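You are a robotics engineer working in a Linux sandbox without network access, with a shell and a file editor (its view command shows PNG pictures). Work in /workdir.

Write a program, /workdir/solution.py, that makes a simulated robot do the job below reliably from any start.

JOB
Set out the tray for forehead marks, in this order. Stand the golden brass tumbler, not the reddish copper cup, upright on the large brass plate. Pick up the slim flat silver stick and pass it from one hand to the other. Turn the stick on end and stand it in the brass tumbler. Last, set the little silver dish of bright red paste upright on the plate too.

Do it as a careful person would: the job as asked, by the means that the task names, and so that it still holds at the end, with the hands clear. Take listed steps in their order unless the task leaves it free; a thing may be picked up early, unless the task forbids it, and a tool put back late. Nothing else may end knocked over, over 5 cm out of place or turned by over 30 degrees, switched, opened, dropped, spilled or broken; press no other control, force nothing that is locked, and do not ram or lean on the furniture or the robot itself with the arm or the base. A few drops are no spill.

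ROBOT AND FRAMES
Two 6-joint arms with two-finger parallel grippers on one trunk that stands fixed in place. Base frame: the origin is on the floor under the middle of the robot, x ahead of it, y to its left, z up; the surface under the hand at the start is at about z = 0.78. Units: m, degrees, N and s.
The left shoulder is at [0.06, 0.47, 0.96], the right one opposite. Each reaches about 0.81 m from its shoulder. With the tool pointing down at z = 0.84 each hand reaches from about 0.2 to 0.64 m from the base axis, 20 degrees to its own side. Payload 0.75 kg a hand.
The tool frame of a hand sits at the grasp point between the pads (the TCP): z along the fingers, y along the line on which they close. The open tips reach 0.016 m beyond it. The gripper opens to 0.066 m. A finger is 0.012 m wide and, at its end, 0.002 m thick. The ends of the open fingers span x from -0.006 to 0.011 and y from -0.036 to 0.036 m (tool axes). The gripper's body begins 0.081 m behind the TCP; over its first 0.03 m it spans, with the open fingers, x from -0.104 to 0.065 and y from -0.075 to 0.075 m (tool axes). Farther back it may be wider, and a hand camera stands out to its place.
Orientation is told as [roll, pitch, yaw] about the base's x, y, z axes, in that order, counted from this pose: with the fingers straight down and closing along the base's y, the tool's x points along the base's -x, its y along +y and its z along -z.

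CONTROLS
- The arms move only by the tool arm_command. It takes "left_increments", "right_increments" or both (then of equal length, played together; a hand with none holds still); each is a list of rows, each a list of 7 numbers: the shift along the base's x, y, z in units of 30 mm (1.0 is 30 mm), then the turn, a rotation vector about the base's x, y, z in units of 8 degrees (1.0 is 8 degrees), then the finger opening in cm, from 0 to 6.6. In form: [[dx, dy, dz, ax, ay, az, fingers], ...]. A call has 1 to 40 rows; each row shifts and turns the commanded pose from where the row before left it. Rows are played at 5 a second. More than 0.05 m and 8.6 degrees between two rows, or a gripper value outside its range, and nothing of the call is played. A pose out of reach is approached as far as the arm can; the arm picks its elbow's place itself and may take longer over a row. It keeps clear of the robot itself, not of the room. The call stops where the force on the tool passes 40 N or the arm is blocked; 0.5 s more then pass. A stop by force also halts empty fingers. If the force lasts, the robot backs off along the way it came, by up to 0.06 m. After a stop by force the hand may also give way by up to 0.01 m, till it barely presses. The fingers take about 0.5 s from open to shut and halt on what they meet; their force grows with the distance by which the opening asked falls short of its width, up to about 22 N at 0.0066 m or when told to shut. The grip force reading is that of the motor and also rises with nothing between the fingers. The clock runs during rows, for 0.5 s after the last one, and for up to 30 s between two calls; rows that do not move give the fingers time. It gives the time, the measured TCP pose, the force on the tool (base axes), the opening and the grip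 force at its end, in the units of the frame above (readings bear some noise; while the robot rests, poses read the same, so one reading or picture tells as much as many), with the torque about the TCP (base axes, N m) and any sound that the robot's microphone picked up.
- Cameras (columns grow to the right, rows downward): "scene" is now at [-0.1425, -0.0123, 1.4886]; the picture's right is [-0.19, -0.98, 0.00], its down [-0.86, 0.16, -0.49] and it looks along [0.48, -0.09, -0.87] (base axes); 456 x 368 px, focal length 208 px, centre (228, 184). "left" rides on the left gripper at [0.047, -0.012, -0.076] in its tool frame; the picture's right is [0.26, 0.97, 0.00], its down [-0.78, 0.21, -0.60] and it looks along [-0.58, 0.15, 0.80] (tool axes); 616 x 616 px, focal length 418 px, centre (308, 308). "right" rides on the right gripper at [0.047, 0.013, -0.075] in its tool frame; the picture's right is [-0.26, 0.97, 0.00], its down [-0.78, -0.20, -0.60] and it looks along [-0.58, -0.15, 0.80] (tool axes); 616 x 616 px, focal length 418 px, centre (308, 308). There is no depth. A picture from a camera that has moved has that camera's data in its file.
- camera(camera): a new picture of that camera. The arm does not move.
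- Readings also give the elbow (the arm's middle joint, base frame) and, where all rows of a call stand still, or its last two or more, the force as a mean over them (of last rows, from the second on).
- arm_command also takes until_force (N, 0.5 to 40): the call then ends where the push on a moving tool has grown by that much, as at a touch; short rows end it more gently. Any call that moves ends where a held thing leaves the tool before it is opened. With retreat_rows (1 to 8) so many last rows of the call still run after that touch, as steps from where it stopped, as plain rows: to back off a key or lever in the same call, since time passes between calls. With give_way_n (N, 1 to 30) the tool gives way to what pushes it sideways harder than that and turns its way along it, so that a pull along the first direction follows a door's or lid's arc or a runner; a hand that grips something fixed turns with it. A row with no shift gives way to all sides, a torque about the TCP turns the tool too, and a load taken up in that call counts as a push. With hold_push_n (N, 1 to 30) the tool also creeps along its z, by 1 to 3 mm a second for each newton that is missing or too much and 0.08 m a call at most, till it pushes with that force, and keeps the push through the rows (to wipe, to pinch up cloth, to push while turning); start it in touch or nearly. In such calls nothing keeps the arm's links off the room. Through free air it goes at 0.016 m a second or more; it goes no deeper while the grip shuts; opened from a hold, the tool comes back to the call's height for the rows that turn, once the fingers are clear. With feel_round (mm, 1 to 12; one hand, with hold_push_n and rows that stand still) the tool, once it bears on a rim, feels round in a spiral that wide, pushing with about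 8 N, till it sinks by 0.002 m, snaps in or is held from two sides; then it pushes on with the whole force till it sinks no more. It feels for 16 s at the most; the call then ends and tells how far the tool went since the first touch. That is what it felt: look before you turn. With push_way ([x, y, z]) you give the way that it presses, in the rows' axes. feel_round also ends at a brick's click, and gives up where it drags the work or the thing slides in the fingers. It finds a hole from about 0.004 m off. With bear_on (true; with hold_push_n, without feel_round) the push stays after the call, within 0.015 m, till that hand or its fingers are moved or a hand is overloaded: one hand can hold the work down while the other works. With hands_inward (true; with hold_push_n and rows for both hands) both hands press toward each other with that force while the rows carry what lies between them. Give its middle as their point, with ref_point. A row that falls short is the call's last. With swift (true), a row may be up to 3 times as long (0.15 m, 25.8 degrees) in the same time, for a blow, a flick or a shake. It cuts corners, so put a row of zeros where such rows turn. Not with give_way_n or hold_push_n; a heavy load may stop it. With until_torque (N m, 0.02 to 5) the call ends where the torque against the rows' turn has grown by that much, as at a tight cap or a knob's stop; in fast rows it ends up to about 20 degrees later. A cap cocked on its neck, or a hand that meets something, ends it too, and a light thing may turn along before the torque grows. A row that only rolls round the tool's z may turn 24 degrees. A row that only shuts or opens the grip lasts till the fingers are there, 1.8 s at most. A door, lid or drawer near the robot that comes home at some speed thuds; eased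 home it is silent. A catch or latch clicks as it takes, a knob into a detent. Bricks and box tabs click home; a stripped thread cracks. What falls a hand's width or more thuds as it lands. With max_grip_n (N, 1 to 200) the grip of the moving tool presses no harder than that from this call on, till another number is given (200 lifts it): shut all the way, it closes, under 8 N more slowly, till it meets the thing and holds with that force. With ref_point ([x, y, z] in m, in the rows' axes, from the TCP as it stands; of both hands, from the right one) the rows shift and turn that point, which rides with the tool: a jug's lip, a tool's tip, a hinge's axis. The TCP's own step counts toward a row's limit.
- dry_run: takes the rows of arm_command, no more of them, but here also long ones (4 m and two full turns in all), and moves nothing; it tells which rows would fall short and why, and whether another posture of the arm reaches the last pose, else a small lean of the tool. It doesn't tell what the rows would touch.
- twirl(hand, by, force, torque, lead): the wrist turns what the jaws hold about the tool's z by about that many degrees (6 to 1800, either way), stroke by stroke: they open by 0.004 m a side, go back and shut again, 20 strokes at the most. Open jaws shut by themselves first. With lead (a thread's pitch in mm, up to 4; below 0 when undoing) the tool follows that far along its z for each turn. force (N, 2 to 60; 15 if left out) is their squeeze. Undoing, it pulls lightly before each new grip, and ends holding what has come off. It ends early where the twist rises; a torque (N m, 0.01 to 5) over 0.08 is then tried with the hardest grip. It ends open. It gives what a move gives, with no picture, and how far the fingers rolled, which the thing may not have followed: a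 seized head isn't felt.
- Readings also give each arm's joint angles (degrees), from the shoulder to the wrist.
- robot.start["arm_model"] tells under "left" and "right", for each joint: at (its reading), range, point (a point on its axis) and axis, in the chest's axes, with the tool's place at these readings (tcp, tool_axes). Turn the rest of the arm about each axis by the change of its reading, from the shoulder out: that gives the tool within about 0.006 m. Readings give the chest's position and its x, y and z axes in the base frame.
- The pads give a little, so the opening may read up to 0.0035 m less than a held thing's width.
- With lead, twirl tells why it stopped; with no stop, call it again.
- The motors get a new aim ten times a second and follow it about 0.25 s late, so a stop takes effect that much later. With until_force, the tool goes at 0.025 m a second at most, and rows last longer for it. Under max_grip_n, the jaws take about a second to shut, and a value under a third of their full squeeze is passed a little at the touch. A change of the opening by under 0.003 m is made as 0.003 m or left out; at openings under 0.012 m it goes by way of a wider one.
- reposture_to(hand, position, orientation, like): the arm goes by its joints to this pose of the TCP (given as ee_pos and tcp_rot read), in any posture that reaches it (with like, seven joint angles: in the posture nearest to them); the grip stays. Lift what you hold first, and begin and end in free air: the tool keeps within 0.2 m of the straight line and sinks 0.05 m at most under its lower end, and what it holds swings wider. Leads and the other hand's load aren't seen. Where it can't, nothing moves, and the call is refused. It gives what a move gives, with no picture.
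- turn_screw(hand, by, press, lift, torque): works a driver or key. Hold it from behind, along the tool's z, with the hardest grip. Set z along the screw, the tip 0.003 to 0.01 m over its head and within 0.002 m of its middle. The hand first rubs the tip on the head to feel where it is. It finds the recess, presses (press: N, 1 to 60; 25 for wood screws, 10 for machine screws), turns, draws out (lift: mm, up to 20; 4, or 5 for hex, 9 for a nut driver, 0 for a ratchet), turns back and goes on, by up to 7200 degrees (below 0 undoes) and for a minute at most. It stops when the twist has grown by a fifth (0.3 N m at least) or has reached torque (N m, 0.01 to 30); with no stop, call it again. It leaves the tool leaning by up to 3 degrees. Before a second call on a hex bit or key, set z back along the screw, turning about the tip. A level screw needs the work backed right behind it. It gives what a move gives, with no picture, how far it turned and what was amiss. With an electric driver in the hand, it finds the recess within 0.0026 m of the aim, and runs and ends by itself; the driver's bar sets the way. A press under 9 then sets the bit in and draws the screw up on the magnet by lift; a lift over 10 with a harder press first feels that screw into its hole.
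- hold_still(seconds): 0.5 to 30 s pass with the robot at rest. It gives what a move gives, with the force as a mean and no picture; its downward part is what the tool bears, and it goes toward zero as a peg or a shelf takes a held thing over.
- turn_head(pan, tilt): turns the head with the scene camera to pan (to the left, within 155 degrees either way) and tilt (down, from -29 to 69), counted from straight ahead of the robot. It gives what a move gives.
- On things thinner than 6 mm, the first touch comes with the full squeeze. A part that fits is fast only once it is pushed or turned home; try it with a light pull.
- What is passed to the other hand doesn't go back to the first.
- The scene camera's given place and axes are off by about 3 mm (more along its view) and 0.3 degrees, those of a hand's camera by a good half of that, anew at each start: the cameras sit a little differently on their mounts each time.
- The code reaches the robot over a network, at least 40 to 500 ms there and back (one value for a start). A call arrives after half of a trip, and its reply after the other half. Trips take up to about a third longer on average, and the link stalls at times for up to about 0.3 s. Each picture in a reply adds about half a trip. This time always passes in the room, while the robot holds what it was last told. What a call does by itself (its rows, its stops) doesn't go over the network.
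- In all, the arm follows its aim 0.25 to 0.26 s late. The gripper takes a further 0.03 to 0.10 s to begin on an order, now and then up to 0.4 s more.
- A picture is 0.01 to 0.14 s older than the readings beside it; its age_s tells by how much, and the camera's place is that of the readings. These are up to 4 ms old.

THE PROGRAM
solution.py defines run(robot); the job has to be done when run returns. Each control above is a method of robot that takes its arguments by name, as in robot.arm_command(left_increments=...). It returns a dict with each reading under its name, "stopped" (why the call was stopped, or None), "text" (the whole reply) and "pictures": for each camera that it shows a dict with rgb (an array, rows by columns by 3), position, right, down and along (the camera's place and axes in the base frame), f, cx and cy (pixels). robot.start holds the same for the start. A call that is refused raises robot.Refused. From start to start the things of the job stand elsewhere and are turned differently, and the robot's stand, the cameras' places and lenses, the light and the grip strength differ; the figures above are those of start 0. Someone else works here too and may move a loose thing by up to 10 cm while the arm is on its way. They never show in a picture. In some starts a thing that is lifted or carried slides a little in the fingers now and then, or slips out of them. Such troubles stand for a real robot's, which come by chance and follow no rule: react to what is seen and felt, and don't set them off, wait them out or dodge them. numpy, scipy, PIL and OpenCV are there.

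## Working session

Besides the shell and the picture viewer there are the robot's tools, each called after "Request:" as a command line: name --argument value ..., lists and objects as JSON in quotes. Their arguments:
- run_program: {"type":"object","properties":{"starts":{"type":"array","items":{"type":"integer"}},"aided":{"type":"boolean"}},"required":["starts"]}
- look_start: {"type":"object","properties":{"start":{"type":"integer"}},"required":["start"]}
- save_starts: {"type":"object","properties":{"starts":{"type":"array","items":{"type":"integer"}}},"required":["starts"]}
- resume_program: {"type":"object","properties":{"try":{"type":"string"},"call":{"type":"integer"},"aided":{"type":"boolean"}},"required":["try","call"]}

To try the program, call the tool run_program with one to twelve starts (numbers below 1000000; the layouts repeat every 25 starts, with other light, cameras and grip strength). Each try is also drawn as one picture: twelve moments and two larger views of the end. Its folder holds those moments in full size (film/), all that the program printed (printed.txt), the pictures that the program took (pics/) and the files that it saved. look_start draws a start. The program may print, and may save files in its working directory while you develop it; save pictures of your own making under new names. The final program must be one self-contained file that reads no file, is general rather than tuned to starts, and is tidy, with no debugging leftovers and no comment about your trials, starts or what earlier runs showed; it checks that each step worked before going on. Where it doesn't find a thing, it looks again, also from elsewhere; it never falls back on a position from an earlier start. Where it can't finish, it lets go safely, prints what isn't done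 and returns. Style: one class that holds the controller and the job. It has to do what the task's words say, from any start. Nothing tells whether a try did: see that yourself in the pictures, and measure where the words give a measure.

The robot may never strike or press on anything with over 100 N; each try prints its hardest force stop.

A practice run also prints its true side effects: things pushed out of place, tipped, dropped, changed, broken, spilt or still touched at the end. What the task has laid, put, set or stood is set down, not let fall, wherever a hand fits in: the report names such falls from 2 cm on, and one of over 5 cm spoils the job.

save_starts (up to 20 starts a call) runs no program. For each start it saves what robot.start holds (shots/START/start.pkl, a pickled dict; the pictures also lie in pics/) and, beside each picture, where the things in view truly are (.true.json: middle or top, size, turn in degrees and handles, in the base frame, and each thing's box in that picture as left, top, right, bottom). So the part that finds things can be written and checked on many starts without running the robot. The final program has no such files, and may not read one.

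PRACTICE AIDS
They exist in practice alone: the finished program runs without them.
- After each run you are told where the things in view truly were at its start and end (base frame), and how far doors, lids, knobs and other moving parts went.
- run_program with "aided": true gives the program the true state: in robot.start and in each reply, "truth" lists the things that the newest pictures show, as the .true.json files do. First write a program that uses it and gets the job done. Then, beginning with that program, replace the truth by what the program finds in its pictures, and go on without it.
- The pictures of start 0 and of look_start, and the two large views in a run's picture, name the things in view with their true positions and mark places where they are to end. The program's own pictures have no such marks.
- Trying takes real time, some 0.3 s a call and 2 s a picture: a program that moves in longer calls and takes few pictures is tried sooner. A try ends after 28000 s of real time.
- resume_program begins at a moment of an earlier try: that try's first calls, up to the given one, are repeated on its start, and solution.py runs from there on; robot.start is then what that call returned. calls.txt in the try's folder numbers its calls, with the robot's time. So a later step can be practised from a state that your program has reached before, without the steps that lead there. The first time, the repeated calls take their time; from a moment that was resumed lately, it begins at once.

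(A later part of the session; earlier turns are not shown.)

```bash
cd /workdir; cat dev/vis.py; cat dev/build.py; cat dev/sab.py; cat dev/dbg.py
```

```text
from itertools import product
from types import SimpleNamespace

import cv2
import numpy as np
from scipy.ndimage import gaussian_filter1d, map_coordinates
from scipy.optimize import least_squares
from scipy.spatial.transform import Rotation

UP = np.array([0.0, 0.0, 1.0])
COUNTER = 0.78
OPEN = 0.066
STICK_BEYOND_HEAD = 0.1

PLATE = SimpleNamespace(name="plate", radius=0.1143, height=0.0225, least_score=0.45)
TUMBLER = SimpleNamespace(name="tumbler", radius=0.0285, foot=0.0237, height=0.092, least_score=0.88, grip_depth=0.02)
DISH = SimpleNamespace(name="dish", radius=0.0257, height=0.011, least_score=0.45, grip_depth=0.002)

FINGER_OUTLINE = np.array([[[0.0079, 0.0026, 0.0162], [0.0125, 0.0114, -0.0056]],
                           [[0.0080, -0.0001, 0.0156], [-0.0016, -0.0003, 0.0152]],
                           [[-0.0010, -0.0003, 0.0166], [-0.0087, 0.0018, -0.0054]]])
FINGER_HULL = np.array([[0.009, -0.001, 0.017], [-0.003, -0.001, 0.017], [0.009, 0.003, 0.017],
                        [0.022, -0.001, -0.045], [0.022, 0.026, -0.045],
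                        [-0.024, 0.003, -0.060], [-0.024, 0.026, -0.060]])


def unit(v):
    return v / np.linalg.norm(v, axis=-1, keepdims=True)


def level(heading):
    heading = np.radians(heading)
    return np.stack([np.cos(heading), np.sin(heading), np.zeros_like(heading)], axis=-1)


def ramp(x, zero, one):
    return np.clip((x - zero) / (one - zero), 0.0, 1.0)


def project(view, points):
    """Pixel (column, row) of points in the base frame."""
    local = (np.asarray(points) - view.origin) @ view.axes.T
    return local[..., :2] / np.maximum(local[..., 2:], 1e-3) * view.f + view.centre


def sample(image, pixels):
    return map_coordinates(image, [pixels[..., 1], pixels[..., 0]], order=1, mode="nearest")


def visible(view, pixels):
    return map_coordinates(view.free, [pixels[..., 1], pixels[..., 0]], order=0, cval=0) > 0


def from_above(view, image, middle, half, cell):
    """The picture as a map of the level plane through `middle`: columns along x, rows along y."""
    corner = middle - [half, half, 0.0] - view.origin
    camera = np.array([[view.f, 0, view.centre[0]], [0, view.f, view.centre[1]], [0, 0, 1]])
    to_pixels = camera @ view.axes @ np.column_stack([[cell, 0, 0], [0, cell, 0], corner])
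    size = int(2 * half / cell) + 1
    blur = 0.35 * cell * view.f / np.linalg.norm(middle - view.origin)
    flags = cv2.WARP_INVERSE_MAP | cv2.INTER_LINEAR
    ahead = np.add.outer(np.arange(size) * to_pixels[2, 1], np.arange(size) * to_pixels[2, 0]) > -to_pixels[2, 2]
    seen = cv2.warpPerspective(view.free, to_pixels, (size, size), flags=flags) * ahead
    return cv2.warpPerspective(cv2.GaussianBlur(image, (0, 0), blur), to_pixels, (size, size), flags=flags), seen


def white_point(rgb):
    """Colour of the pale, neutral counter that fills much of a picture."""
    pixels = rgb[::4, ::4].reshape(-1, 3).astype(np.float32)
    top, low = pixels.max(axis=1), pixels.min(axis=1)
    pale = (low > 0.68 * top) & (top < 250)
    return np.median(pixels[pale & (top >= np.percentile(top[pale], 65))], axis=0)


def colour_maps(rgb):
    hue, saturation, _ = cv2.split(cv2.cvtColor(cv2.GaussianBlur(rgb, (0, 0), 0.7), cv2.COLOR_RGB2HSV))
    hue = (hue + 180) % 360 - 180
    brass = ramp(hue, 17, 26) * ramp(hue, 72, 62) * ramp(saturation, 0.18, 0.34)
    red = ramp(hue, -24, -14) * ramp(hue, 14, 8) * ramp(saturation, 0.3, 0.5)
    return brass, red, ramp(saturation, 0.42, 0.28)


def edge_points(view, channel, pixels, normals, reach):
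    """For each pixel, the steepest rise of `channel` along its normal, and whether it can be trusted."""
    offsets = np.linspace(-reach, reach, 2 * int(2 * reach) + 1)
    profile = sample(channel, pixels[:, None] + offsets[:, None] * normals[:, None])
    rise = gaussian_filter1d(profile, max(1.6, reach / 4), axis=1, order=1, mode="nearest")
    best = rise.argmax(axis=1)
    found = pixels + offsets[best, None] * normals
    strength = rise.max(axis=1)
    good = (best > 0) & (best < len(offsets) - 1) & visible(view, found + 2 * normals) & visible(view, found - 2 * normals)
    return found, good & (strength > 0.2 * np.median(strength))


def ring_mean(view, image, middle, half, cell, inner, outer):
    """Map of the mean of `image` over a level ring round each place; NaN where too little of it shows."""
    top, seen = from_above(view, image, middle, half + outer, cell)
    steps = np.arange(-int(outer / cell), int(outer / cell) + 1) * cell
    radius = np.hypot(*np.meshgrid(steps, steps))
    kernel = ((radius >= inner) & (radius <= outer)).astype(np.float32)
    kernel /= kernel.sum()
    total, share = (cv2.filter2D(m.astype(np.float32), -1, kernel) for m in (top * seen, seen))
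    mean = np.where(share > 0.3, total / np.maximum(share, 0.01), np.nan)
    first = int(round(outer / cell))
    size = int(2 * half / cell) + 1
    return mean[first:first + size, first:first + size]


def spot_round(view, thing, near, half):
    """Best match for a round thing's rim within `half` of `near`, at the height of `near`."""
    cell = thing.radius / 14
    half = round(half / cell) * cell + 1e-6

    def mean(image, inner, outer, below=0.0):
        return ring_mean(view, image, near - below * UP, half, cell, inner * thing.radius, outer * thing.radius)

    if thing is PLATE:
        score = mean(view.brass, 0.78, 0.95) - mean(view.brass, 1.07, 1.21)
    elif thing is DISH:
        score = mean(view.red, 0.0, 0.86) - mean(view.red, 1.14, 1.5)
    else:
        shade = view.log[..., 1] + view.log[..., 2]
        mouth = (mean(shade, 1.14, 1.36) - mean(shade, 0.0, 0.86)) / 2
        score = np.minimum(mouth, 1.5) * mean(view.brass, 0.0, 0.57, below=0.025)
    score = cv2.GaussianBlur(np.nan_to_num(score), (0, 0), 1.0)
    row, column = np.unravel_index(score.argmax(), score.shape)
    return near + [column * cell - half, row * cell - half, 0.0], score.max()


def circle(centre, lean, radius, count=96):
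    angles = np.linspace(0, 2 * np.pi, count, endpoint=False)
    flat = radius * np.column_stack([np.cos(angles), np.sin(angles), np.zeros(count)])
    return centre + Rotation.from_rotvec([lean[0], lean[1], 0.0]).apply(flat)


def fit_round(view, thing, guess, height_doubt, lean_doubt):
    """Fits the rim to the picture's edges. Gives its centre and the share of it that fitted."""
    red, green, blue = cv2.split(view.log)
    channel = {"plate": blue - red, "tumbler": blue, "dish": green - red}[thing.name]
    state = np.r_[guess, 0.0, 0.0]
    size = view.f * thing.radius / np.linalg.norm(guess - view.origin)
    for reach in (0.2, 0.14, 0.08, 0.04, 0.03):
        reach = max(2.0, reach * size * (0.6 if thing is PLATE else 1.0))
        pixels = project(view, circle(state[:3], state[3:], thing.radius))
        along = np.roll(pixels, -1, axis=0) - np.roll(pixels, 1, axis=0)
        normals = unit(along[:, ::-1] * [-1, 1])
        found, good = edge_points(view, channel, pixels, normals, reach)

        def misses(x):
            return np.sum((project(view, circle(x[:3], x[3:], thing.radius)) - found) * normals, axis=1)[good]

        def residuals(x):
            scaled = misses(x) / (0.25 * reach)
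            robust = np.sign(scaled) * np.sqrt(np.log1p(scaled ** 2))
            return np.r_[0.5 * robust, (x[:3] - guess) / [0.05, 0.05, height_doubt], x[3:] / lean_doubt]

        state = least_squares(residuals, state, x_scale=[1, 1, 1, 30, 30], method="lm").x
    fitted = np.abs(misses(state)) < max(1.0, 0.02 * size)
    return SimpleNamespace(centre=state[:3], support=fitted.sum() / len(good))


def see(view, thing, near, half, least_support=0.35):
    """The rim of a round thing in one view, or None."""
    guess, score = spot_round(view, thing, near, half)
    if score < thing.least_score:
        return None
    doubts = (0.01, 0.05) if hasattr(view, "tool") else (0.002, 0.005)
    fit = fit_round(view, thing, guess, *doubts)
    return fit if fit.support > least_support else None


def shows_standing(view, near):
    """Whether a close view clearly shows the tumbler's rim at its full height."""
    rim = np.r_[near[:2], COUNTER + TUMBLER.height]
    fit = see(view, TUMBLER, rim, 0.06, 0.7)
    return fit is not None and fit.centre[2] > rim[2] - 0.01


def finger_points(points, side, opening):
    return (points + [0.0, opening / 2, 0.0]) * [1, side, 1]


def make_view(picture, white, tool=None, opening=None, mount=np.zeros(3)):
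    rgb = picture["rgb"].astype(np.float32) / white
    view = SimpleNamespace(origin=np.array(picture["position"], float), f=picture["f"], rgb=rgb,
                           axes=np.array([picture[k] for k in ("right", "down", "along")], float),
                           centre=np.array([picture["cx"], picture["cy"]]) - 0.5,
                           log=np.log(rgb + 0.06), free=np.ones(rgb.shape[:2], np.float32))
    view.brass, view.red, view.grey = colour_maps(rgb)
    view.glare = cv2.blur((picture["rgb"][..., 0] > 240).astype(np.float32), (3, 3))
    if tool is not None:
        view.tcp, view.tool = tool
        view.origin += view.tool @ mount
        for side in (-1, 1):
            outline = project(view, view.tcp + finger_points(FINGER_HULL, side, opening) @ view.tool.T)
            cv2.fillConvexPoly(view.free, cv2.convexHull(outline.astype(np.int32)), 0.0)
    return view


def camera_offset(view, opening):
    """How far the hand camera sits from its stated place (tool axes), from the outline of the fingers."""
    steps = np.linspace(0.15, 0.9, 12)[:, None]
    points, ahead = [], []
    for side in (-1, 1):
        for start, end in finger_points(FINGER_OUTLINE, side, opening):
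            points.append(start + steps * (end - start))
            ahead.append(points[-1] + 0.05 * (end - start))
    points, ahead = np.vstack(points), np.vstack(ahead)

    def pixels(local, offset):
        return project(view, view.tcp + (local - offset) @ view.tool.T)

    whole = SimpleNamespace(free=np.ones_like(view.free))
    offset = np.zeros(3)
    normals = unit((pixels(ahead, offset) - pixels(points, offset))[:, ::-1] * [-1, 1])
    normals *= np.repeat([1, -1, -1, -1, 1, 1], len(steps))[:, None]
    for reach in (20, 12, 6, 3):
        found, good = edge_points(whole, view.log[..., 0], pixels(points, offset), normals, reach)

        def misses(x):
            return np.r_[np.sum((pixels(points, x) - found) * normals, axis=1)[good], x / 0.002]

        offset = least_squares(misses, offset, loss="cauchy", f_scale=reach / 4, x_scale=0.001).x
    return offset


def turned(image, degrees):
    """A square map turned about its middle so that the direction `degrees` runs along the columns."""
    middle = (len(image) - 1) / 2
    return cv2.warpAffine(image, cv2.getRotationMatrix2D((middle, middle), degrees, 1.0), image.shape[:2])


def sharp_edges(image):
    """Strength, up to 1, of the edges that run along the rows; soft shadows are left out."""
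    slope = cv2.GaussianBlur(cv2.Sobel(image, cv2.CV_32F, 0, 1, ksize=1) / 2, (0, 0), sigmaX=1.5, sigmaY=0.3)
    return np.tanh(np.abs(slope - 0.8 * cv2.blur(slope, (1, 5))) / 0.05)


def stick_scores(image, grey, seen):
    """How well each cell of a millimetre map does as the head of a stick that lies to the left of it.

    Silver can be lighter or darker than the counter, so the match goes by edges: along the shaft and all round
    the head, with even ground on both sides.
    """
    seen = (cv2.erode(seen, np.ones((7, 7))) > 0.9).astype(np.float32)
    size, pad = len(image), 125
    area, shade, silver, along, across = (cv2.integral(np.pad(m * seen, pad), sdepth=cv2.CV_32F) for m in (
        seen, image, grey, sharp_edges(image), sharp_edges(image.T).T))

    def mean(table, left, right, top, bottom):
        x0, x1, y0, y1 = (slice(pad + k, pad + k + size) for k in (left, right + 1, top, bottom + 1))
        total, count = (t[y1, x1] - t[y0, x1] - t[y1, x0] + t[y0, x0] for t in (table, area))
        return total / (count + 0.06 * (right + 1 - left) * (bottom + 1 - top))

    quiet, busy = np.sort([mean(along, -92, -12, -11, -7), mean(along, -92, -12, 7, 11)], axis=0)
    clutter = 0.7 * quiet + 0.3 * busy
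    dim, core, light = mean(shade, -80, -20, -8, -6), mean(shade, -80, -20, -1, 1), mean(shade, -80, -20, 6, 8)
    shaft = np.minimum.reduce([mean(along, end, end + 27, -3, 3) for end in (-36, -64, -92)])
    shaft -= np.maximum(clutter, mean(along, -119, -108, -2, 2) - 0.2) + np.maximum(np.abs(light - dim) - 0.12, 0)
    shaft += np.clip(core - (dim + light) / 2, -0.15, 0.15)
    sides = [mean(along, -5, 5, -6, -4), mean(along, -5, 5, 4, 6), mean(across, 5, 8, -4, 4),
             (mean(across, -8, -5, -5, -3) + mean(across, -8, -5, 3, 5)) / 2]
    head = (np.min(sides, axis=0) + np.mean(sides, axis=0)) / 2 - clutter
    return np.sqrt(np.clip(shaft, 0, 0.7) * np.clip(head, 0, 0.7)) * (0.5 + 0.5 * mean(silver, -92, 5, -3, 3))


def spot_stick(view, near, half, headings):
    """Best match for the lying stick with its head within `half` of `near` and pointing along one of `headings`."""
    top, seen = from_above(view, np.dstack([view.log[..., 1], view.grey]), near, half + 0.12, 0.001)
    top = np.dstack([top, seen]).astype(np.float32)
    x, y = np.meshgrid(*[(np.arange(len(top)) - (len(top) - 1) / 2) * 0.001] * 2)
    best = SimpleNamespace(score=-1.0)
    for heading in headings:
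        scores = np.where(np.hypot(x, y) <= half, stick_scores(*cv2.split(turned(top, heading))), -1.0)
        place = np.unravel_index(scores.argmax(), scores.shape)
        if scores[place] > best.score:
            head = near + x[place] * level(heading) + y[place] * level(heading + 90)
            best = SimpleNamespace(score=scores[place], head=head, heading=heading)
    return best


def stands_out(view):
    """Map of what is neither the dark gripper nor the plain wall behind it."""
    grey = cv2.GaussianBlur(view.log[..., 1], (0, 0), 1.0)
    small = grey[4::8, 4::8]
    lit = np.where(small > np.percentile(small, 80) - 0.55, small, np.nan)
    windows = np.lib.stride_tricks.sliding_window_view(np.pad(lit, 8, constant_values=np.nan), (17, 17))
    wall = np.ma.median(np.ma.masked_invalid(windows.reshape(*small.shape, -1)), axis=-1).filled(small.max())
    excess = grey - cv2.resize(wall.astype(np.float32), grey.shape[::-1])
    return np.maximum(ramp(excess, 0.03, 0.14), 0.5 * ramp(excess, -0.06, -0.14) * ramp(excess, -0.5, -0.35))


def spot_head(view, near, half):
    """The ray to the free end of the stick in the other hand, sought within `half` of `near`, and its score."""
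    scale = view.f / ((near - view.origin) @ view.axes[2])
    radius = int(0.012 * scale)
    distance = np.hypot(*np.meshgrid(*[np.arange(-radius, radius + 1) / scale] * 2))
    inside, around = ramp(distance, 0.007, 0.005), ramp(distance, 0.007, 0.009) * ramp(distance, 0.012, 0.01)
    scores = cv2.filter2D(stands_out(view).astype(np.float32), -1, inside / inside.sum() - around / around.sum())
    pixels = np.dstack(np.meshgrid(*map(np.arange, scores.shape[::-1])))
    scores[np.linalg.norm(pixels - project(view, near), axis=-1) > half * scale] = -1
    pixel = pixels[np.unravel_index(scores.argmax(), scores.shape)]
    ray = unit(np.r_[(pixel - view.centre) / view.f, 1] @ view.axes)
    return SimpleNamespace(origin=view.origin, ray=ray, score=scores.max())


def spot_tip(view, head):
    """Where the tip of the stick is that the camera's own hand holds by its `head`, and how well its edges fit."""
    slope_x, slope_y = (cv2.GaussianBlur(cv2.Sobel(view.rgb[..., 2], cv2.CV_32F, *order, ksize=1) / 2, (0, 0), 1.0)
                        for order in ((1, 0), (0, 1)))
    sideways, endways = (np.tanh(np.abs(slope) / 0.025) for slope in (slope_x, slope_y))
    pitch, swing, shift = (grid.ravel() for grid in np.meshgrid(
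        np.arange(-0.3, 0.3, 0.012), np.arange(-0.16, 0.16, 0.008), np.arange(-0.002, 0.0021, 0.001)))
    ways = unit(np.column_stack([pitch, swing, np.ones_like(pitch)])) @ view.tool.T
    heads = head + np.outer(shift, view.tool[:, 1])

    def mean(image, distances, offsets):
        points = heads[:, None, None] + ways[:, None, None] * distances[:, None, None]
        return sample(image, project(view, points + np.outer(offsets, view.tool[:, 1]))).mean(axis=(1, 2))

    def sides(distances):
        return np.minimum(mean(sideways, distances, [-0.0028]), mean(sideways, distances, [0.0028]))

    scores = (sides(np.linspace(0.025, 0.07, 10)) + sides(np.linspace(0.07, 0.097, 8))
              - sides(np.linspace(0.118, 0.16, 8)) + mean(endways, np.array([0.108]), [-0.001, 0.0, 0.001])) / 3
    best = scores.argmax()
    return SimpleNamespace(tip=heads[best] + STICK_BEYOND_HEAD * ways[best], score=scores[best])


def silver_in_mouth(view, rim):
    """How well a silver spot as large as the stick's head shows against the brass at the tumbler's mouth."""
    silver = (view.grey * ramp(view.rgb[..., 0], 0.2, 0.35) * (1 - view.glare)).astype(np.float32)
    spot, around = (ring_mean(view, silver, rim + 0.006 * UP, 0.028, 0.001, *radii) for radii in ((0, 0.004), (0.01, 0.014)))
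    return np.nan_to_num(spot - 1.5 * around).max()


def lying_outline(view, poses, grow):
    """Pixels round both sides and ends of a lying tumbler, for poses of (x, y, z, heading of its mouth, rise)."""
    middles, axes = poses[:, :3], unit(level(poses[:, 3]) + poses[:, 4:] * UP)
    side = unit(np.cross(axes, middles - view.origin))
    depth = np.cross(side, axes)
    shares = np.linspace(-0.85, 0.85, 8)[:, None, None]

    def radius(share):
        return (TUMBLER.radius + TUMBLER.foot + share * (TUMBLER.radius - TUMBLER.foot)) / 2 + grow

    parts = []
    for sign in (-1, 1):
        parts.append(middles + shares * TUMBLER.height / 2 * axes + sign * radius(shares) * side)
        end = middles + sign * (TUMBLER.height / 2 + grow) * axes
        ray = end - view.origin
        bulge = -sign * np.sign(np.sum(depth * ray, axis=1) * np.sum(axes * ray, axis=1))[:, None] * depth
        parts.append(end + radius(sign) * (shares * side + np.sqrt(1 - shares ** 2) * bulge))
    return project(view, np.array(parts))


def spot_lying(view, near, half):
    """Best match for the tumbler lying on its side within `half` of `near`, by the contrast all round it."""
    pixel = np.linalg.norm(near - view.origin) / view.f
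    colours = cv2.split(cv2.GaussianBlur(view.log, (0, 0), 0.6))
    shiny = view.brass * ramp(view.rgb[..., 0], 0.25, 0.4)

    def scores(poses, band):
        inner, outer, core = (lying_outline(view, poses, grow) for grow in (-band, band, -0.011))
        contrast = sum(np.abs(sample(colour, outer) - sample(colour, inner)) for colour in colours)
        parts = (np.tanh(contrast / 0.7) * visible(view, outer)).mean(axis=1)
        alone = (sample(view.brass, inner) - sample(view.brass, outer)).mean(axis=1).min(axis=0).clip(0)
        uneven = np.abs(np.diff(sample(colours[1], np.concatenate([inner[::2], core[::2]])), axis=1)).mean(axis=(0, 1))
        outline = (parts.mean(axis=0) + parts.min(axis=0)) / 2 + 0.4 * alone - 0.5 * uneven
        return outline * ramp(sample(shiny, core).mean(axis=(0, 1)), 0.2, 0.6)

    def refined(pose):
        moves = np.array(list(product((-1, 0, 1), repeat=5))) * [1, 1, 1, 1200, 30]
        for step in np.geomspace(0.003, 0.0004, 14):
            poses = pose + step * moves
            slope = np.abs(poses[:, 4] - 0.05)
            unlikely = ((poses[:, 2] - near[2] - 0.04 * slope) / 0.06) ** 2 + 0.2 * slope
            fits = scores(poses, max(1.5 * step, pixel)) - unlikely
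            pose = poses[fits.argmax()]
        return SimpleNamespace(middle=pose[:3], heading=pose[3], rise=pose[4], score=fits.max())

    offsets = np.arange(-half, half, 0.006)
    places = near + np.array(list(product(offsets, offsets, [0.0])))
    brass = sample(cv2.GaussianBlur(shiny, (0, 0), 0.01 / pixel), project(view, places))
    places = places[brass >= min(0.5, brass.max())]
    rests = [(0.0, 0.0, lift, heading, rise) for heading in range(0, 360, 10)
             for lift, rise in ((0.0, 0.05), (0.014, 0.38), (0.01, -0.2))]
    poses = np.pad(places, ((0, 0), (0, 2)))[:, None] + rests
    coarse = np.array([scores(some, 0.004) for some in poses])
    best = np.argsort(-coarse.max(axis=1))[:8]
    starts = [poses[index, coarse[index].argmax()] + [0, 0, 0, turn, 0] for index in best for turn in (0, 180)]
    return max(map(refined, starts), key=lambda found: found.score)
import sys
s=open('/workdir/dev/vis.py').read()+'\n\n'+open('/workdir/dev/job.py').read()
if 'dbg' in sys.argv: s+=open('/workdir/dev/dbg.py').read()
for a in sys.argv[1:]:
    if a.endswith('.py'): s+='\n'+open('/workdir/dev/'+a).read()
    if '=' in a: s+='\n'+a+'\n'
open('/workdir/solution.py','w').write(s); compile(s,'solution.py','exec')

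# ---- practice only: lay the tumbler down first ----
_job_run = TrayJob.run
def _sab(self):
    hand = "left"
    plate, tumbler = (self.find(thing, hand) for thing in (PLATE, TUMBLER))
    rng = np.random.default_rng(int(abs(self.robot.start['left_ee_pos'][0]) * 1e4) + SEED)
    yaw = heading_of(plate - SHOULDER[hand])
    self.plate = plate; self.tumbler_home = tumbler
    rim = self.close_in(hand, TUMBLER, tumbler, posture(yaw, 10.0))
    self.move(hand, rim - 0.02 * UP, speed=0.05, tolerance=0.003)
    self.take(hand, 'tumbler', 0.046, 0.05, 0.063)
    way = unit((tumbler - plate) * [1, 1, 0])
    kind = KINDS[rng.integers(len(KINDS))]
    if kind == 0: spot, t, y = plate + 0.03 * way, 60, yaw + rng.uniform(-70, 70)
    if kind == 1: spot, t, y = plate + 0.1 * way, 60, yaw + rng.uniform(-70, 70)
    if kind == 2: spot, t, y = plate + 0.19 * way, 60, yaw + rng.uniform(-50, 50)
    if kind == 3: spot, t, y = plate + 0.17 * way, -25, yaw + rng.uniform(-60, 40)
    if kind == 4: spot, t, y = plate + rng.uniform(.08, .125) * way, 10, yaw
    print('sabotage', kind, round(y))
    self.move(hand, np.r_[spot[:2], 0.89], posture(y, t), tolerance=.01, speed=.08)
    self.grip(hand, OPEN)
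    self.move(hand, np.r_[spot[:2], 0.97], tolerance=.02)
    self.park(hand)
def w(self):
    for _ in range(3):
        try: _sab(self); break
        except Setback as e:
            print('sab', e); self.clear_away()
            if 'where it was' not in str(e): break
    if DATA:
        self.look('scene')
        t = [np.array(t['centre']) for t in _LAST['truth'] if t['name'] == 'brass tumbler'][0]
        for i, _ in zip(range(4), self.look_around('left')): pass
        for y in (-50, 20):
            p = t + 0.13 * UP - 0.03 * level(y)
            self.move('left', p, leaning_out('left', p, posture(y)), tolerance=.01); self.look('left')
    elif ONLY:
        for _ in range(3):
            if self.attempt(self.clear_away) and self.attempt(self.place_tumbler): break
        self.clear_away(); self.look('scene')
    else: _job_run(self)
TrayJob.run = w


# ---- development logging (not part of the final program) ----
import pickle, sys, traceback, builtins
np.set_printoptions(precision=4, suppress=True, linewidth=200)
_LOG = []; _TXT = []
def _say(*a): _TXT.append(' '.join(str(x) for x in a))
def print(*a): _say('PRINT', *a); builtins.print('#%d' % _N[0], _who(), *[str(x)[:90] if 'Setback:' in str(x)[:9] else x for x in a])
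def _who(n=2):
    f = sys._getframe(n); names = []
    while f and len(names) < 3:
        if f.f_code.co_name not in ('w', 'look', 'play', '<listcomp>'): names.append(f.f_code.co_name)
        f = f.f_back
    return '<'.join(names[:2])
def _fmt(r):
    if isinstance(r, SimpleNamespace):
        return '{' + ' '.join(f'{k}={_fmt(v)}' for k, v in vars(r).items() if k not in ('found',) and np.size(v) < 5) + '}'
    if isinstance(r, (float, np.floating)): return '%.3f' % r
    if isinstance(r, tuple): return '(' + ', '.join(_fmt(x) for x in r) + ')'
    return str(r)
def _wrapf(name):
    if name not in globals(): return
    f = globals()[name]
    def w(*a, **k):
        r = f(*a, **k); _say('     ', name, getattr(a[1], 'name', ''), _fmt(r))
        if _LOG: _LOG[-1].setdefault('fits', []).append((name, pickle.loads(pickle.dumps(a[1:])), pickle.loads(pickle.dumps(r))))
        return r
    globals()[name] = w
for _n in ('spot_round', 'fit_round', 'spot_stick', 'spot_head', 'fit_head', 'spot_tip', 'spot_lying', 'silver_in_mouth'): _wrapf(_n)
_view_of = TrayJob.view_of
def w(self, camera, picture):
    v = _view_of(self, camera, picture)
    h = camera != 'scene'
    _LOG.append(dict(camera=camera, who=_who(), pic={k: x for k, x in picture.items() if k != 'rgb'}, png=cv2.imencode('.png', picture['rgb'][..., ::-1])[1], white=self.white[camera],
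                     tool=(v.tcp, v.tool) if h else None, opening=self.width(camera) if h else None, mount=self.mount[camera] if h else np.zeros(3),
                     truth=_LAST.get('truth'), readings={k: x for k, x in self.readings.items() if k not in ('pictures', 'text')}))
    _say('  PIC', len(_LOG) - 1, camera, _who()); return v
TrayJob.view_of = w
_play = TrayJob.play
def w(self, hand, steps, *a, **k):
    p0 = self.position(hand)
    try: _play(self, hand, steps, *a, **k)
    finally:
        r = self.readings
        if np.linalg.norm(p0 + np.sum(steps, axis=0)[:3] - self.position(hand)) > 0.045: _say('SHORT', r['text'][:1500].replace('\n', ' | '))
        _say('#%d %.0f' % (_N[0], r['clock']), hand[0], _who(), len(steps), np.round(np.sum(steps, axis=0)[:3] * 1e3, 1), '->', np.round(self.position(hand) * 1e3, 1), 'w%.1f' % (self.width(hand) * 1e3), 'g', r[hand + '_grasp_force'], 'F', r[hand + '_force'], r['stopped'] or '',
              *[l for l in r['text'].split('\n') if not l.startswith(('left', 'right', 'clock', 'chest', 'head', 'stopped', 'truth'))])
TrayJob.play = w
_LAST = {}; _N = [0]
class _Robot:
    def __init__(self, robot): self._r = robot; self.start = robot.start; self.Refused = robot.Refused; _LAST.update(robot.start)
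    def __getattr__(self, n):
        def call(**k):
            _N[0] += 1; r = getattr(self._r, n)(**k); _LAST.update(r); return r
        return call
_run = run
def run(robot):
    try: _run(_Robot(robot))
    except Exception: print(traceback.format_exc()[-600:])
    finally: pickle.dump(_LOG, open('log.pkl', 'wb')); open('dbg.txt', 'w').write('\n'.join(_TXT) + '\n')
```

```bash
cd /workdir; sed -n 170,300p dev/job.py
```

```text
    def grip(self, hand, opening):
        self.opening[hand] = opening
        self.play(hand, np.zeros((4, 6)))

    def holds(self, hand):
        return self.width(hand) > self.opening[hand] + 0.002 and self.readings[hand + "_grasp_force"] > 5

    def touch_down(self, hand, travel, way=-UP):
        """Advances the hand in small steps till it bears on something, then eases off. False if it met nothing.

        Friction alone can stall the hand or raise the force reading, so a touch has to show in both.
        """
        step, start, behind, free = 0.0017, self.position(hand), 0.0, [5.0]
        for _ in range(int((travel + 0.03) / step)):
            before = self.position(hand)
            if (before - start) @ way > travel:
                break
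            self.play(hand, [np.r_[step * way, 0, 0, 0], np.zeros(6)])
            lost, push = step - (self.position(hand) - before) @ way, self.readings[hand + "_force"][2]
            if lost < 0.3 * step:
                behind = 0.0
                free.append(push)
            elif push > 3:
                behind += lost
            if behind > 0.0026 and push > max(8.0, np.median(free[-5:]) + 3):
                self.play(hand, [np.r_[-(behind + 0.003) * way, 0, 0, 0]])
                return True
        return False

    def take(self, hand, name, opening, least, most):
        """Closes the fingers, checks by their width what they met, and lifts it."""
        self.grip(hand, opening)
        if not (self.holds(hand) and least < self.width(hand) < most):
            self.grip(hand, min(OPEN, most + 0.015))
            raise Setback(f"the fingers did not get the {name}")
        self.taken_from[hand] = (self.tips(hand), self.angles[hand])
        self.move(hand, self.tips(hand) + CARRY_HEIGHT * UP, speed=0.06)
        self.check_hold(hand, name)

    def check_hold(self, hand, name):
        if not self.holds(hand):
            raise Setback(f"the {name} has slipped out")

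    def withdraw(self, hand, opening):
        """Opens the fingers and draws them back along themselves."""
        self.grip(hand, opening)
        self.move(hand, self.tips(hand), gap=0.07, speed=0.07, tolerance=0.02)
        self.opening[hand] = OPEN

    def park(self, hand):
        here = self.tips(hand)
        if here[2] < 0.95:
            above = np.r_[here[:2], 0.97]
            self.move(hand, above, leaning_out(hand, above, self.angles[hand]), tolerance=0.025)
        if not self.holds(hand):
            self.opening[hand] = OPEN
        self.move(hand, PARK[hand], posture(0.0), tolerance=0.03, speed=0.2)

    def put_back(self, hand):
        place, angles = self.taken_from[hand]
        self.move(hand, np.r_[self.tips(hand)[:2], max(self.tips(hand)[2], place[2] + CARRY_HEIGHT)])
        self.move(hand, np.r_[place[:2], self.tips(hand)[2]], angles, speed=0.08)
        self.move(hand, place + 0.02 * UP, speed=0.05)
        self.touch_down(hand, 0.12)
        self.withdraw(hand, min(OPEN, self.width(hand) + 0.02))

    def clear_away(self, keep_stick=False):
        """Sets down what the hands still hold, and parks them."""
        if self.holds("left") and self.holds("right"):
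            self.withdraw("right", 0.03)
        for hand in ("right", "left"):
            if self.holds(hand) and not (keep_stick and hand == "left"):
                self.put_back(hand)
            if np.linalg.norm(self.tips(hand) - PARK[hand]) > 0.05:
                self.park(hand)

    # Looking

    def view_of(self, camera, picture):
        if camera == "scene":
            return make_view(picture, self.white[camera])
        tool = (self.position(camera), self.rotation(camera))
        return make_view(picture, self.white[camera], tool, self.width(camera), self.mount[camera])

    def look(self, camera):
        return self.view_of(camera, self.robot.camera(camera=camera)["pictures"][camera])

    def look_around(self, hand):
        """Pictures of this hand's side of the counter from one place after another, each with the spot it shows."""
        for x, y in ((0.34, 0.2), (0.45, 0.2), (0.24, 0.2), (0.34, 0.07), (0.34, 0.32), (0.47, 0.07)):
            spot = np.array([x, y if hand == "left" else -y, COUNTER])
            above = spot + [-0.08, 0.0, 0.25]
            self.move(hand, above, leaning_out(hand, above, posture(0.0)), tolerance=0.02)
            yield self.look(hand), spot

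    def views(self, hand):
        """The head's picture of the counter and then the hand's, each with the middle and half the width it covers."""
        yield self.look("scene"), np.array([0.4, 0.05, COUNTER]), 0.45
        for view, spot in self.look_around(hand):
            yield view, spot, 0.2

    def seek(self, thing, hand):
        """The middle of a round thing's rim, or None if it does not stand anywhere."""
        for view, spot, half in self.views(hand):
            fit = see(view, thing, spot + thing.height * UP, half, 0.65 if hasattr(view, "tool") else 0.35)
            if fit:
                return fit.centre
        return None

    def find(self, thing, hand):
        rim = self.seek(thing, hand)
        if rim is None:
            raise Setback(f"the {thing.name} is not to be seen")
        return rim

    # The tumbler and the dish

    def close_in(self, hand, thing, rim, angles):
        """Brings the open fingertips to just over the rim, centred on it."""
        self.move(hand, np.r_[rim[:2], max(rim[2] + 0.07, 0.93)] - 0.03 * level(angles[0]), angles, tolerance=0.02)
        self.move(hand, rim, angles, 0.06, tolerance=0.012)
        gap, half = 0.06, 0.12
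        for _ in range(10):
            fit = see(self.look(hand), thing, rim, half)
            if fit is None:
                raise Setback(f"the {thing.name} is not where it was")
            rim, half = fit.centre, 0.04
            off = self.from_tips(hand, rim)
            if gap < 0.01 and abs(off[0]) < 0.003 and abs(off[1]) < 0.0013:
                return rim
            if np.hypot(*off[:2]) < 0.4 * gap:
```

```bash
cd /workdir; ls runs | tail -14; ls runs/016_start5; grep -v "^     " runs/016_start5/dbg.txt | cut -c1-220 | awk 'NR<=70'; cat runs/016_start5/printed.txt
```

```text
015_start24
015_start3
015_start4
015_start8
016_start10
016_start11
016_start13
016_start14
016_start15
016_start2
016_start20
016_start3
016_start5
016_start6
calls.txt
dbg.txt
film
film.png
log.pkl
pics
printed.txt
solution.py
  PIC 0 left __init__<run
  PIC 1 right __init__<run
  PIC 2 scene views<seek
  PIC 3 scene views<seek
#3 4 l move<close_in 12 [  94.5  120.2 -100.9] -> [400.9 296.7 963.9] w66.0 g 0.0 F [0.7, -1.4, 5.5] 
#4 5 l move<close_in 3 [ 12.9 -16.8 -17.1] -> [411.4 283.8 942.9] w66.0 g 0.0 F [-10.2, 6.8, -0.8] 
  PIC 4 left close_in<_sab
#6 6 l move<close_in 4 [ -2.4  -7.5 -23.7] -> [411.3 273.3 922.7] w66.0 g 0.1 F [1.9, -0.3, 5.1] 
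#7 7 l move<close_in 2 [-2.3  3.  -3.5] -> [408.4 274.7 918.9] w66.0 g 0.0 F [1.8, -0.9, 5.9] 
  PIC 5 left close_in<_sab
#9 9 l move<close_in 3 [  1.5  -1.2 -17.9] -> [410.8 274.5 901.2] w66.0 g 0.0 F [1.9, -0.7, 5.4] 
  PIC 6 left close_in<_sab
#11 10 l move<close_in 2 [-1.4 -0.9 -1.5] -> [409.6 274.4 898.8] w66.0 g 0.1 F [2.9, -0.7, 5.9] 
  PIC 7 left close_in<_sab
#13 11 l move<_sab 5 [  0.5  -1.8 -25.5] -> [410.4 271.9 872.7] w66.0 g 0.1 F [1.8, -1.0, 6.5] 
#14 13 l grip<take 4 [0. 0. 0.] -> [409.9 271.3 872.4] w55.4 g 30.7 F [-2.1, 0.9, 5.7] 
#15 15 l move<take 6 [ 0.  -0.1 40. ] -> [405.8 273.  898.1] w55.4 g 31.0 F [-0.2, 0.5, -9.9] 
#16 16 l move<take 3 [ 4.1 -1.8 14.3] -> [410.1 272.3 911.9] w55.4 g 30.5 F [4.3, -1.2, -5.7] 
PRINT sabotage 0 -118
#17 20 l move<_sab 18 [ -45.2 -174.7  -11.3] -> [369.8  99.6 909.3] w55.2 g 30.0 F [-11.7, 6.9, 2.1] 
#18 21 l move<_sab 2 [-4.9 -2.  -8.7] -> [367.   95.8 904.6] w55.2 g 30.1 F [4.2, -0.3, 4.5] 
#19 24 l grip<_sab 4 [0. 0. 0.] -> [366.9  95.8 904.6] w66.0 g 0.0 F [-1.6, 1.0, 0.8] 
#20 25 l move<_sab 5 [-2.   1.8 76. ] -> [361.9  97.2 962.3] w66.0 g 0.0 F [-0.7, 0.0, -7.9] 
#21 31 l move<park 27 [-88.9 172.8  93.7] -> [ 276.4  264.8 1071.1] w66.0 g 0.2 F [9.1, -6.6, 3.2] 
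#22 34 r move<park 9 [  -5.7 -191.1   -2.4] -> [ 275.  -268.6 1058.3] w66.0 g 0.0 F [9.2, 11.4, 5.9] 
  PIC 8 scene views<seek
  PIC 9 scene views<seek
#25 35 l move<look_around 5 [-13.  -65.1 -25. ] -> [ 260.1  206.5 1049. ] w66.0 g 0.1 F [-5.8, 9.5, -4.7] 
  PIC 10 left look_around<views
#27 38 l move<look_around 7 [112.9  -6.5  -3. ] -> [ 372.8  196.3 1044.6] w66.0 g 0.2 F [-12.7, 9.5, -7.3] 
  PIC 11 left look_around<views
#29 41 l move<look_around 12 [-209.8    3.7    1.4] -> [ 164.3  197.6 1044.7] w66.0 g 0.1 F [4.6, -11.1, 4.6] 
  PIC 12 left look_around<views
#31 43 l move<look_around 10 [  98.7 -127.6    1.3] -> [ 262.3   72.7 1049. ] w66.0 g 0.0 F [-8.6, 15.0, -8.0] 
  PIC 13 left look_around<views
#33 47 l move<look_around 14 [  0.7 247.3  -3. ] -> [ 266.3  316.2 1046. ] w66.0 g 0.1 F [8.7, -8.1, 3.2] 
  PIC 14 left look_around<views
#35 51 l move<look_around 15 [ 124.7 -243.8    0.1] -> [ 388.5   77.1 1044.3] w66.0 g 0.0 F [-12.2, 14.9, -8.4] 
  PIC 15 left look_around<views
#37 54 l move<look_down 11 [-100.7   55.7  -50.6] -> [288.3 131.4 986.7] w66.0 g 0.0 F [9.5, -12.2, 3.3] 
#38 55 l move<look_down 2 [-0.5  1.4  7. ] -> [288.2 132.7 994. ] w66.0 g 0.0 F [8.1, -11.1, 1.8] 
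  PIC 16 left look_down<<genexpr>
#40 60 l move<look_down 6 [-40.4  50.1  -0.3] -> [247.7 181.5 996.7] w66.0 g 0.1 F [8.4, -10.9, 3.6] 
  PIC 17 left look_down<<genexpr>
#42 64 l move<look_down 7 [40.1 81.3 -3. ] -> [287.4 263.6 996.8] w66.0 g 0.0 F [8.2, -8.8, 2.9] 
  PIC 18 left look_down<<genexpr>
#44 69 l move<look_down 9 [-79.6  89.2  -3.1] -> [208.9 352.5 998.9] w66.0 g 0.2 F [6.9, -6.6, 2.9] 
#45 70 l move<look_down 2 [-1.1  0.3 -5.2] -> [206.7 354.6 994.9] w66.0 g 0.0 F [4.6, -2.3, 5.7] 
  PIC 19 left look_down<<genexpr>
#47 74 l move<look_down 8 [101.1  18.2  -1.2] -> [303.8 374.  992.3] w66.0 g 0.0 F [-8.6, 1.6, -3.7] 
  PIC 20 left look_down<<genexpr>
#49 78 l move<look_down 9 [-56.   98.8   1.4] -> [252.3 470.9 993. ] w66.0 g 0.0 F [10.9, 0.8, 2.1] 
  PIC 21 left look_down<<genexpr>
#51 85 l move<look_down 30 [  75.4 -448.   -38.7] -> [326.9  22.4 949.8] w66.0 g 0.1 F [-11.6, 22.5, -5.4] 
  PIC 22 left look_down<over_lying
#53 89 l move<look_down 4 [  8.5  19.4 -39.8] -> [332.5  43.2 892.2] w66.0 g 0.0 F [11.7, -20.7, -1.2] 
#54 90 l move<look_down 3 [ 2.9 -1.4 17.8] -> [335.1  42.1 909.5] w66.0 g 0.1 F [5.3, -9.5, -4.5] 
  PIC 23 left look_down<over_lying
#56 94 l move<take_lying 11 [ 18.1  42.  -39.6] -> [353.   84.6 874.3] w66.0 g 0.0 F [10.9, -17.0, -2.5] 
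#57 95 l move<take_lying 2 [ 0.2 -0.5 -4.4] -> [353.5  84.6 874.3] w66.0 g 0.0 F [-1.6, 1.5, -3.8] 
#58 96 l move<take_lying 2 [-0.3 -0.5 -4.4] -> [355.   84.7 875.1] w66.0 g 0.0 F [-4.5, 6.5, -2.4] 
#59 97 l move<take_lying 2 [-1.8 -0.6 -5.2] -> [353.5  83.1 875.1] w66.0 g 0.1 F [-9.5, 14.7, 0.2] 
#60 98 l move<take_lying 5 [  1.    3.8 -22.9] -> [354.1  84.1 856.9] w66.0 g 0.0 F [2.0, -3.2, 4.6] 
#61 100 l move<take_lying 2 [ 0.4  2.8 -4.7] -> [354.4  87.2 850.9] w66.0 g 0.0 F [1.0, -3.6, 4.1] 
#62 100 l touch_down<take_lying 2 [ 0.1  0.3 -1.7] -> [354.2  87.7 849.7] w66.0 g 0.0 F [1.2, -3.4, 5.5] 
#63 101 l touch_down<take_lying 2 [ 0.1  0.3 -1.7] -> [354.5  88.1 847.1] w66.0 g 0.1 F [1.9, -4.0, 4.5] 
#64 102 l touch_down<take_lying 2 [ 0.1  0.3 -1.7] -> [354.6  88.5 845.8] w66.0 g 0.0 F [1.3, -3.0, 5.1] 
#65 103 l touch_down<take_lying 2 [ 0.1  0.3 -1.7] -> [355.4  88.5 843.6] w66.0 g 0.0 F [1.3, -3.2, 5.1] 
#66 104 l touch_down<take_lying 2 [ 0.1  0.3 -1.7] -> [355.5  88.2 843.1] w66.0 g 0.1 F [1.6, -1.9, 5.9] 
#67 105 l touch_down<take_lying 2 [ 0.1  0.3 -1.7] -> [355.5  88.6 841.1] w66.0 g 0.0 F [1.5, -1.7, 4.8] 
#16 _sab<run sabotage 0 -118
```

```bash
cd /workdir; for s in 5 13; do grep -v "^     " runs/016_start$s/dbg.txt | cut -c1-200 | grep -n -i -E "thud|sound|grip<|PRINT"; echo; done; grep -v "^     " runs/016_start5/dbg.txt | cut -c1-200 | tail -32
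```

```text
16:#14 13 l grip<take 4 [0. 0. 0.] -> [409.9 271.3 872.4] w55.4 g 30.7 F [-2.1, 0.9, 5.7] 
19:PRINT sabotage 0 -118
22:#19 24 l grip<_sab 4 [0. 0. 0.] -> [366.9  95.8 904.6] w66.0 g 0.0 F [-1.6, 1.0, 0.8] 
86:#83 122 l grip<take 4 [0. 0. 0.] -> [356.6  94.  814.9] w53.5 g 33.0 F [4.7, -8.9, 7.7] 
110:#107 153 l grip<withdraw 4 [0. 0. 0.] -> [303.7 285.5 810. ] w66.0 g 0.0 F [-7.0, 3.9, -0.2] 
153:#150 203 l grip<take 4 [0. 0. 0.] -> [305.2 281.1 803.7] w52.8 g 33.2 F [3.6, -5.5, 4.6] 
178:#175 237 l grip<withdraw 4 [0. 0. 0.] -> [324.9  91.4 831.2] w66.0 g 0.0 F [3.2, -2.3, -1.7] 

14:#12 14 l grip<take 4 [0. 0. 0.] -> [470.7 241.6 871.6] w57.1 g 19.8 F [-4.0, 0.9, 4.7] 
17:PRINT sabotage 0 10
20:#17 26 l grip<_sab 4 [0. 0. 0.] -> [441.2  24.1 901.3] w66.0 g 0.0 F [-1.6, 4.8, 0.4] 
82:#79 119 l grip<take 4 [0. 0. 0.] -> [444.9  18.  812.4] w52.0 g 20.4 F [-7.2, 9.6, 2.7] 
107:#104 154 l grip<withdraw 4 [0. 0. 0.] -> [403.8 230.9 808.1] w65.7 g 0.0 F [-1.2, 1.0, 2.5] 
144:#141 208 l grip<take 4 [0. 0. 0.] -> [399.  221.4 805.3] w52.4 g 20.3 F [6.4, -7.5, 6.8] 
164:#161 239 l grip<withdraw 4 [0. 0. 0.] -> [422.2  30.2 840.3] w65.8 g 0.1 F [4.0, -3.0, -0.7] 

#153 208 l move<right_tumbler 6 [-0.1  0.  34.9] -> [306.4 280.1 880.2] w52.3 g 32.4 F [0.1, 1.1, -9.9] 
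#154 212 l move<right_tumbler 18 [-4.8 22.9  0.9] -> [306.2 299.4 892.6] w52.3 g 33.3 F [2.3, -1.6, 4.1] 
#155 213 l move<right_tumbler 2 [ -4.6   3.6 -11.5] -> [301.9 304.  882.2] w52.3 g 33.5 F [1.3, -0.3, 3.8] 
#156 218 l move<right_tumbler 22 [  24.3 -213.4   -1.1] -> [322.6  93.8 875.2] w52.3 g 33.3 F [-7.4, 8.4, 3.4] 
#157 219 l move<right_tumbler 2 [ 3.6 -3.2  5.9] -> [325.4  90.  878.4] w52.3 g 33.0 F [-4.1, 4.6, -0.2] 
#158 220 l move<set_on_plate 2 [  0.8   0.6 -10.3] -> [329.2  88.5 873.9] w52.3 g 33.4 F [-0.5, -0.7, 4.6] 
#159 221 l move<set_on_plate 2 [-3.   2.1 -5.8] -> [326.3  90.7 866.9] w52.3 g 32.8 F [-3.7, 1.5, 2.9] 
  PIC 28 scene set_on_plate<right_tumbler
#161 223 l move<set_on_plate 5 [ -0.1  -0.1 -18.8] -> [326.4  91.7 850.4] w52.3 g 33.2 F [3.1, -0.9, 4.9] 
#162 224 l touch_down<set_on_plate 2 [ 0.   0.  -1.7] -> [325.7  91.4 847.6] w52.3 g 33.0 F [0.7, 0.7, 4.8] 
#163 225 l touch_down<set_on_plate 2 [ 0.   0.  -1.7] -> [325.7  91.6 845.4] w52.3 g 33.2 F [-0.5, 1.8, 4.7] 
#164 226 l touch_down<set_on_plate 2 [ 0.   0.  -1.7] -> [326.   91.4 844.4] w52.3 g 32.9 F [-1.3, 1.6, 4.4] 
#165 227 l touch_down<set_on_plate 2 [ 0.   0.  -1.7] -> [325.6  91.8 842.3] w52.3 g 33.0 F [-0.8, 2.0, 4.2] 
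#166 228 l touch_down<set_on_plate 2 [ 0.   0.  -1.7] -> [325.4  91.8 840.6] w52.3 g 33.4 F [-2.9, 3.4, 4.4] 
#167 229 l touch_down<set_on_plate 2 [ 0.   0.  -1.7] -> [325.5  91.8 839.1] w52.3 g 33.0 F [-2.7, 3.9, 4.6] 
#168 230 l touch_down<set_on_plate 2 [ 0.   0.  -1.7] -> [325.8  91.7 837.6] w52.3 g 32.8 F [-2.8, 4.5, 4.8] 
#169 230 l touch_down<set_on_plate 2 [ 0.   0.  -1.7] -> [325.8  91.6 834.6] w52.3 g 32.4 F [-3.5, 4.5, 4.5] 
#170 232 l touch_down<set_on_plate 2 [ 0.   0.  -1.7] -> [325.9  91.6 832.4] w52.3 g 32.7 F [-2.7, 3.8, 4.7] 
#171 232 l touch_down<set_on_plate 2 [ 0.   0.  -1.7] -> [326.1  91.4 832. ] w52.3 g 33.4 F [-2.8, 3.7, 6.1] 
#172 234 l touch_down<set_on_plate 2 [ 0.   0.  -1.7] -> [326.3  90.9 832.1] w52.3 g 32.7 F [-1.3, 3.7, 6.2] 
#173 234 l touch_down<set_on_plate 2 [ 0.   0.  -1.7] -> [326.6  90.5 831.9] w52.1 g 33.4 F [-4.0, 5.1, 9.3] 
#174 235 l touch_down<set_on_plate 1 [0.  0.  7.6] -> [325.9  91.  831.9] w52.1 g 33.4 F [0.1, -1.7, -0.5] 
#175 237 l grip<withdraw 4 [0. 0. 0.] -> [324.9  91.4 831.2] w66.0 g 0.0 F [3.2, -2.3, -1.7] 
#176 239 l move<withdraw 9 [-0.2 55.2 43. ] -> [325.7 145.8 871. ] w66.0 g 0.0 F [9.1, -6.7, -9.1] 
#177 241 l move<park 7 [ -0.2   0.1 111.2] -> [325.2 143.7 976.8] w66.0 g 0.0 F [-0.6, -1.9, -9.5] 
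#178 246 l move<park 21 [-52.2 126.3  79.2] -> [ 275.8  269.  1063.7] w66.0 g 0.1 F [-0.3, 1.7, -7.5] 
  PIC 29 scene views<seek
#180 249 l move<look_down 12 [  31.4 -142.   -97.1] -> [304.6 131.5 970.8] w66.0 g 0.0 F [-6.1, 10.5, -1.6] 
#181 250 l move<look_down 2 [ 2.6 -4.5 -4.2] -> [306.3 126.4 966.9] w66.0 g 0.0 F [-6.3, 8.3, -1.0] 
  PIC 30 left look_down<stands
#183 253 l move<park 11 [-33.3 143.6  89.1] -> [ 277.6  265.  1052.1] w66.0 g 0.1 F [7.7, -8.0, 1.6] 
  PIC 31 scene run<run
```

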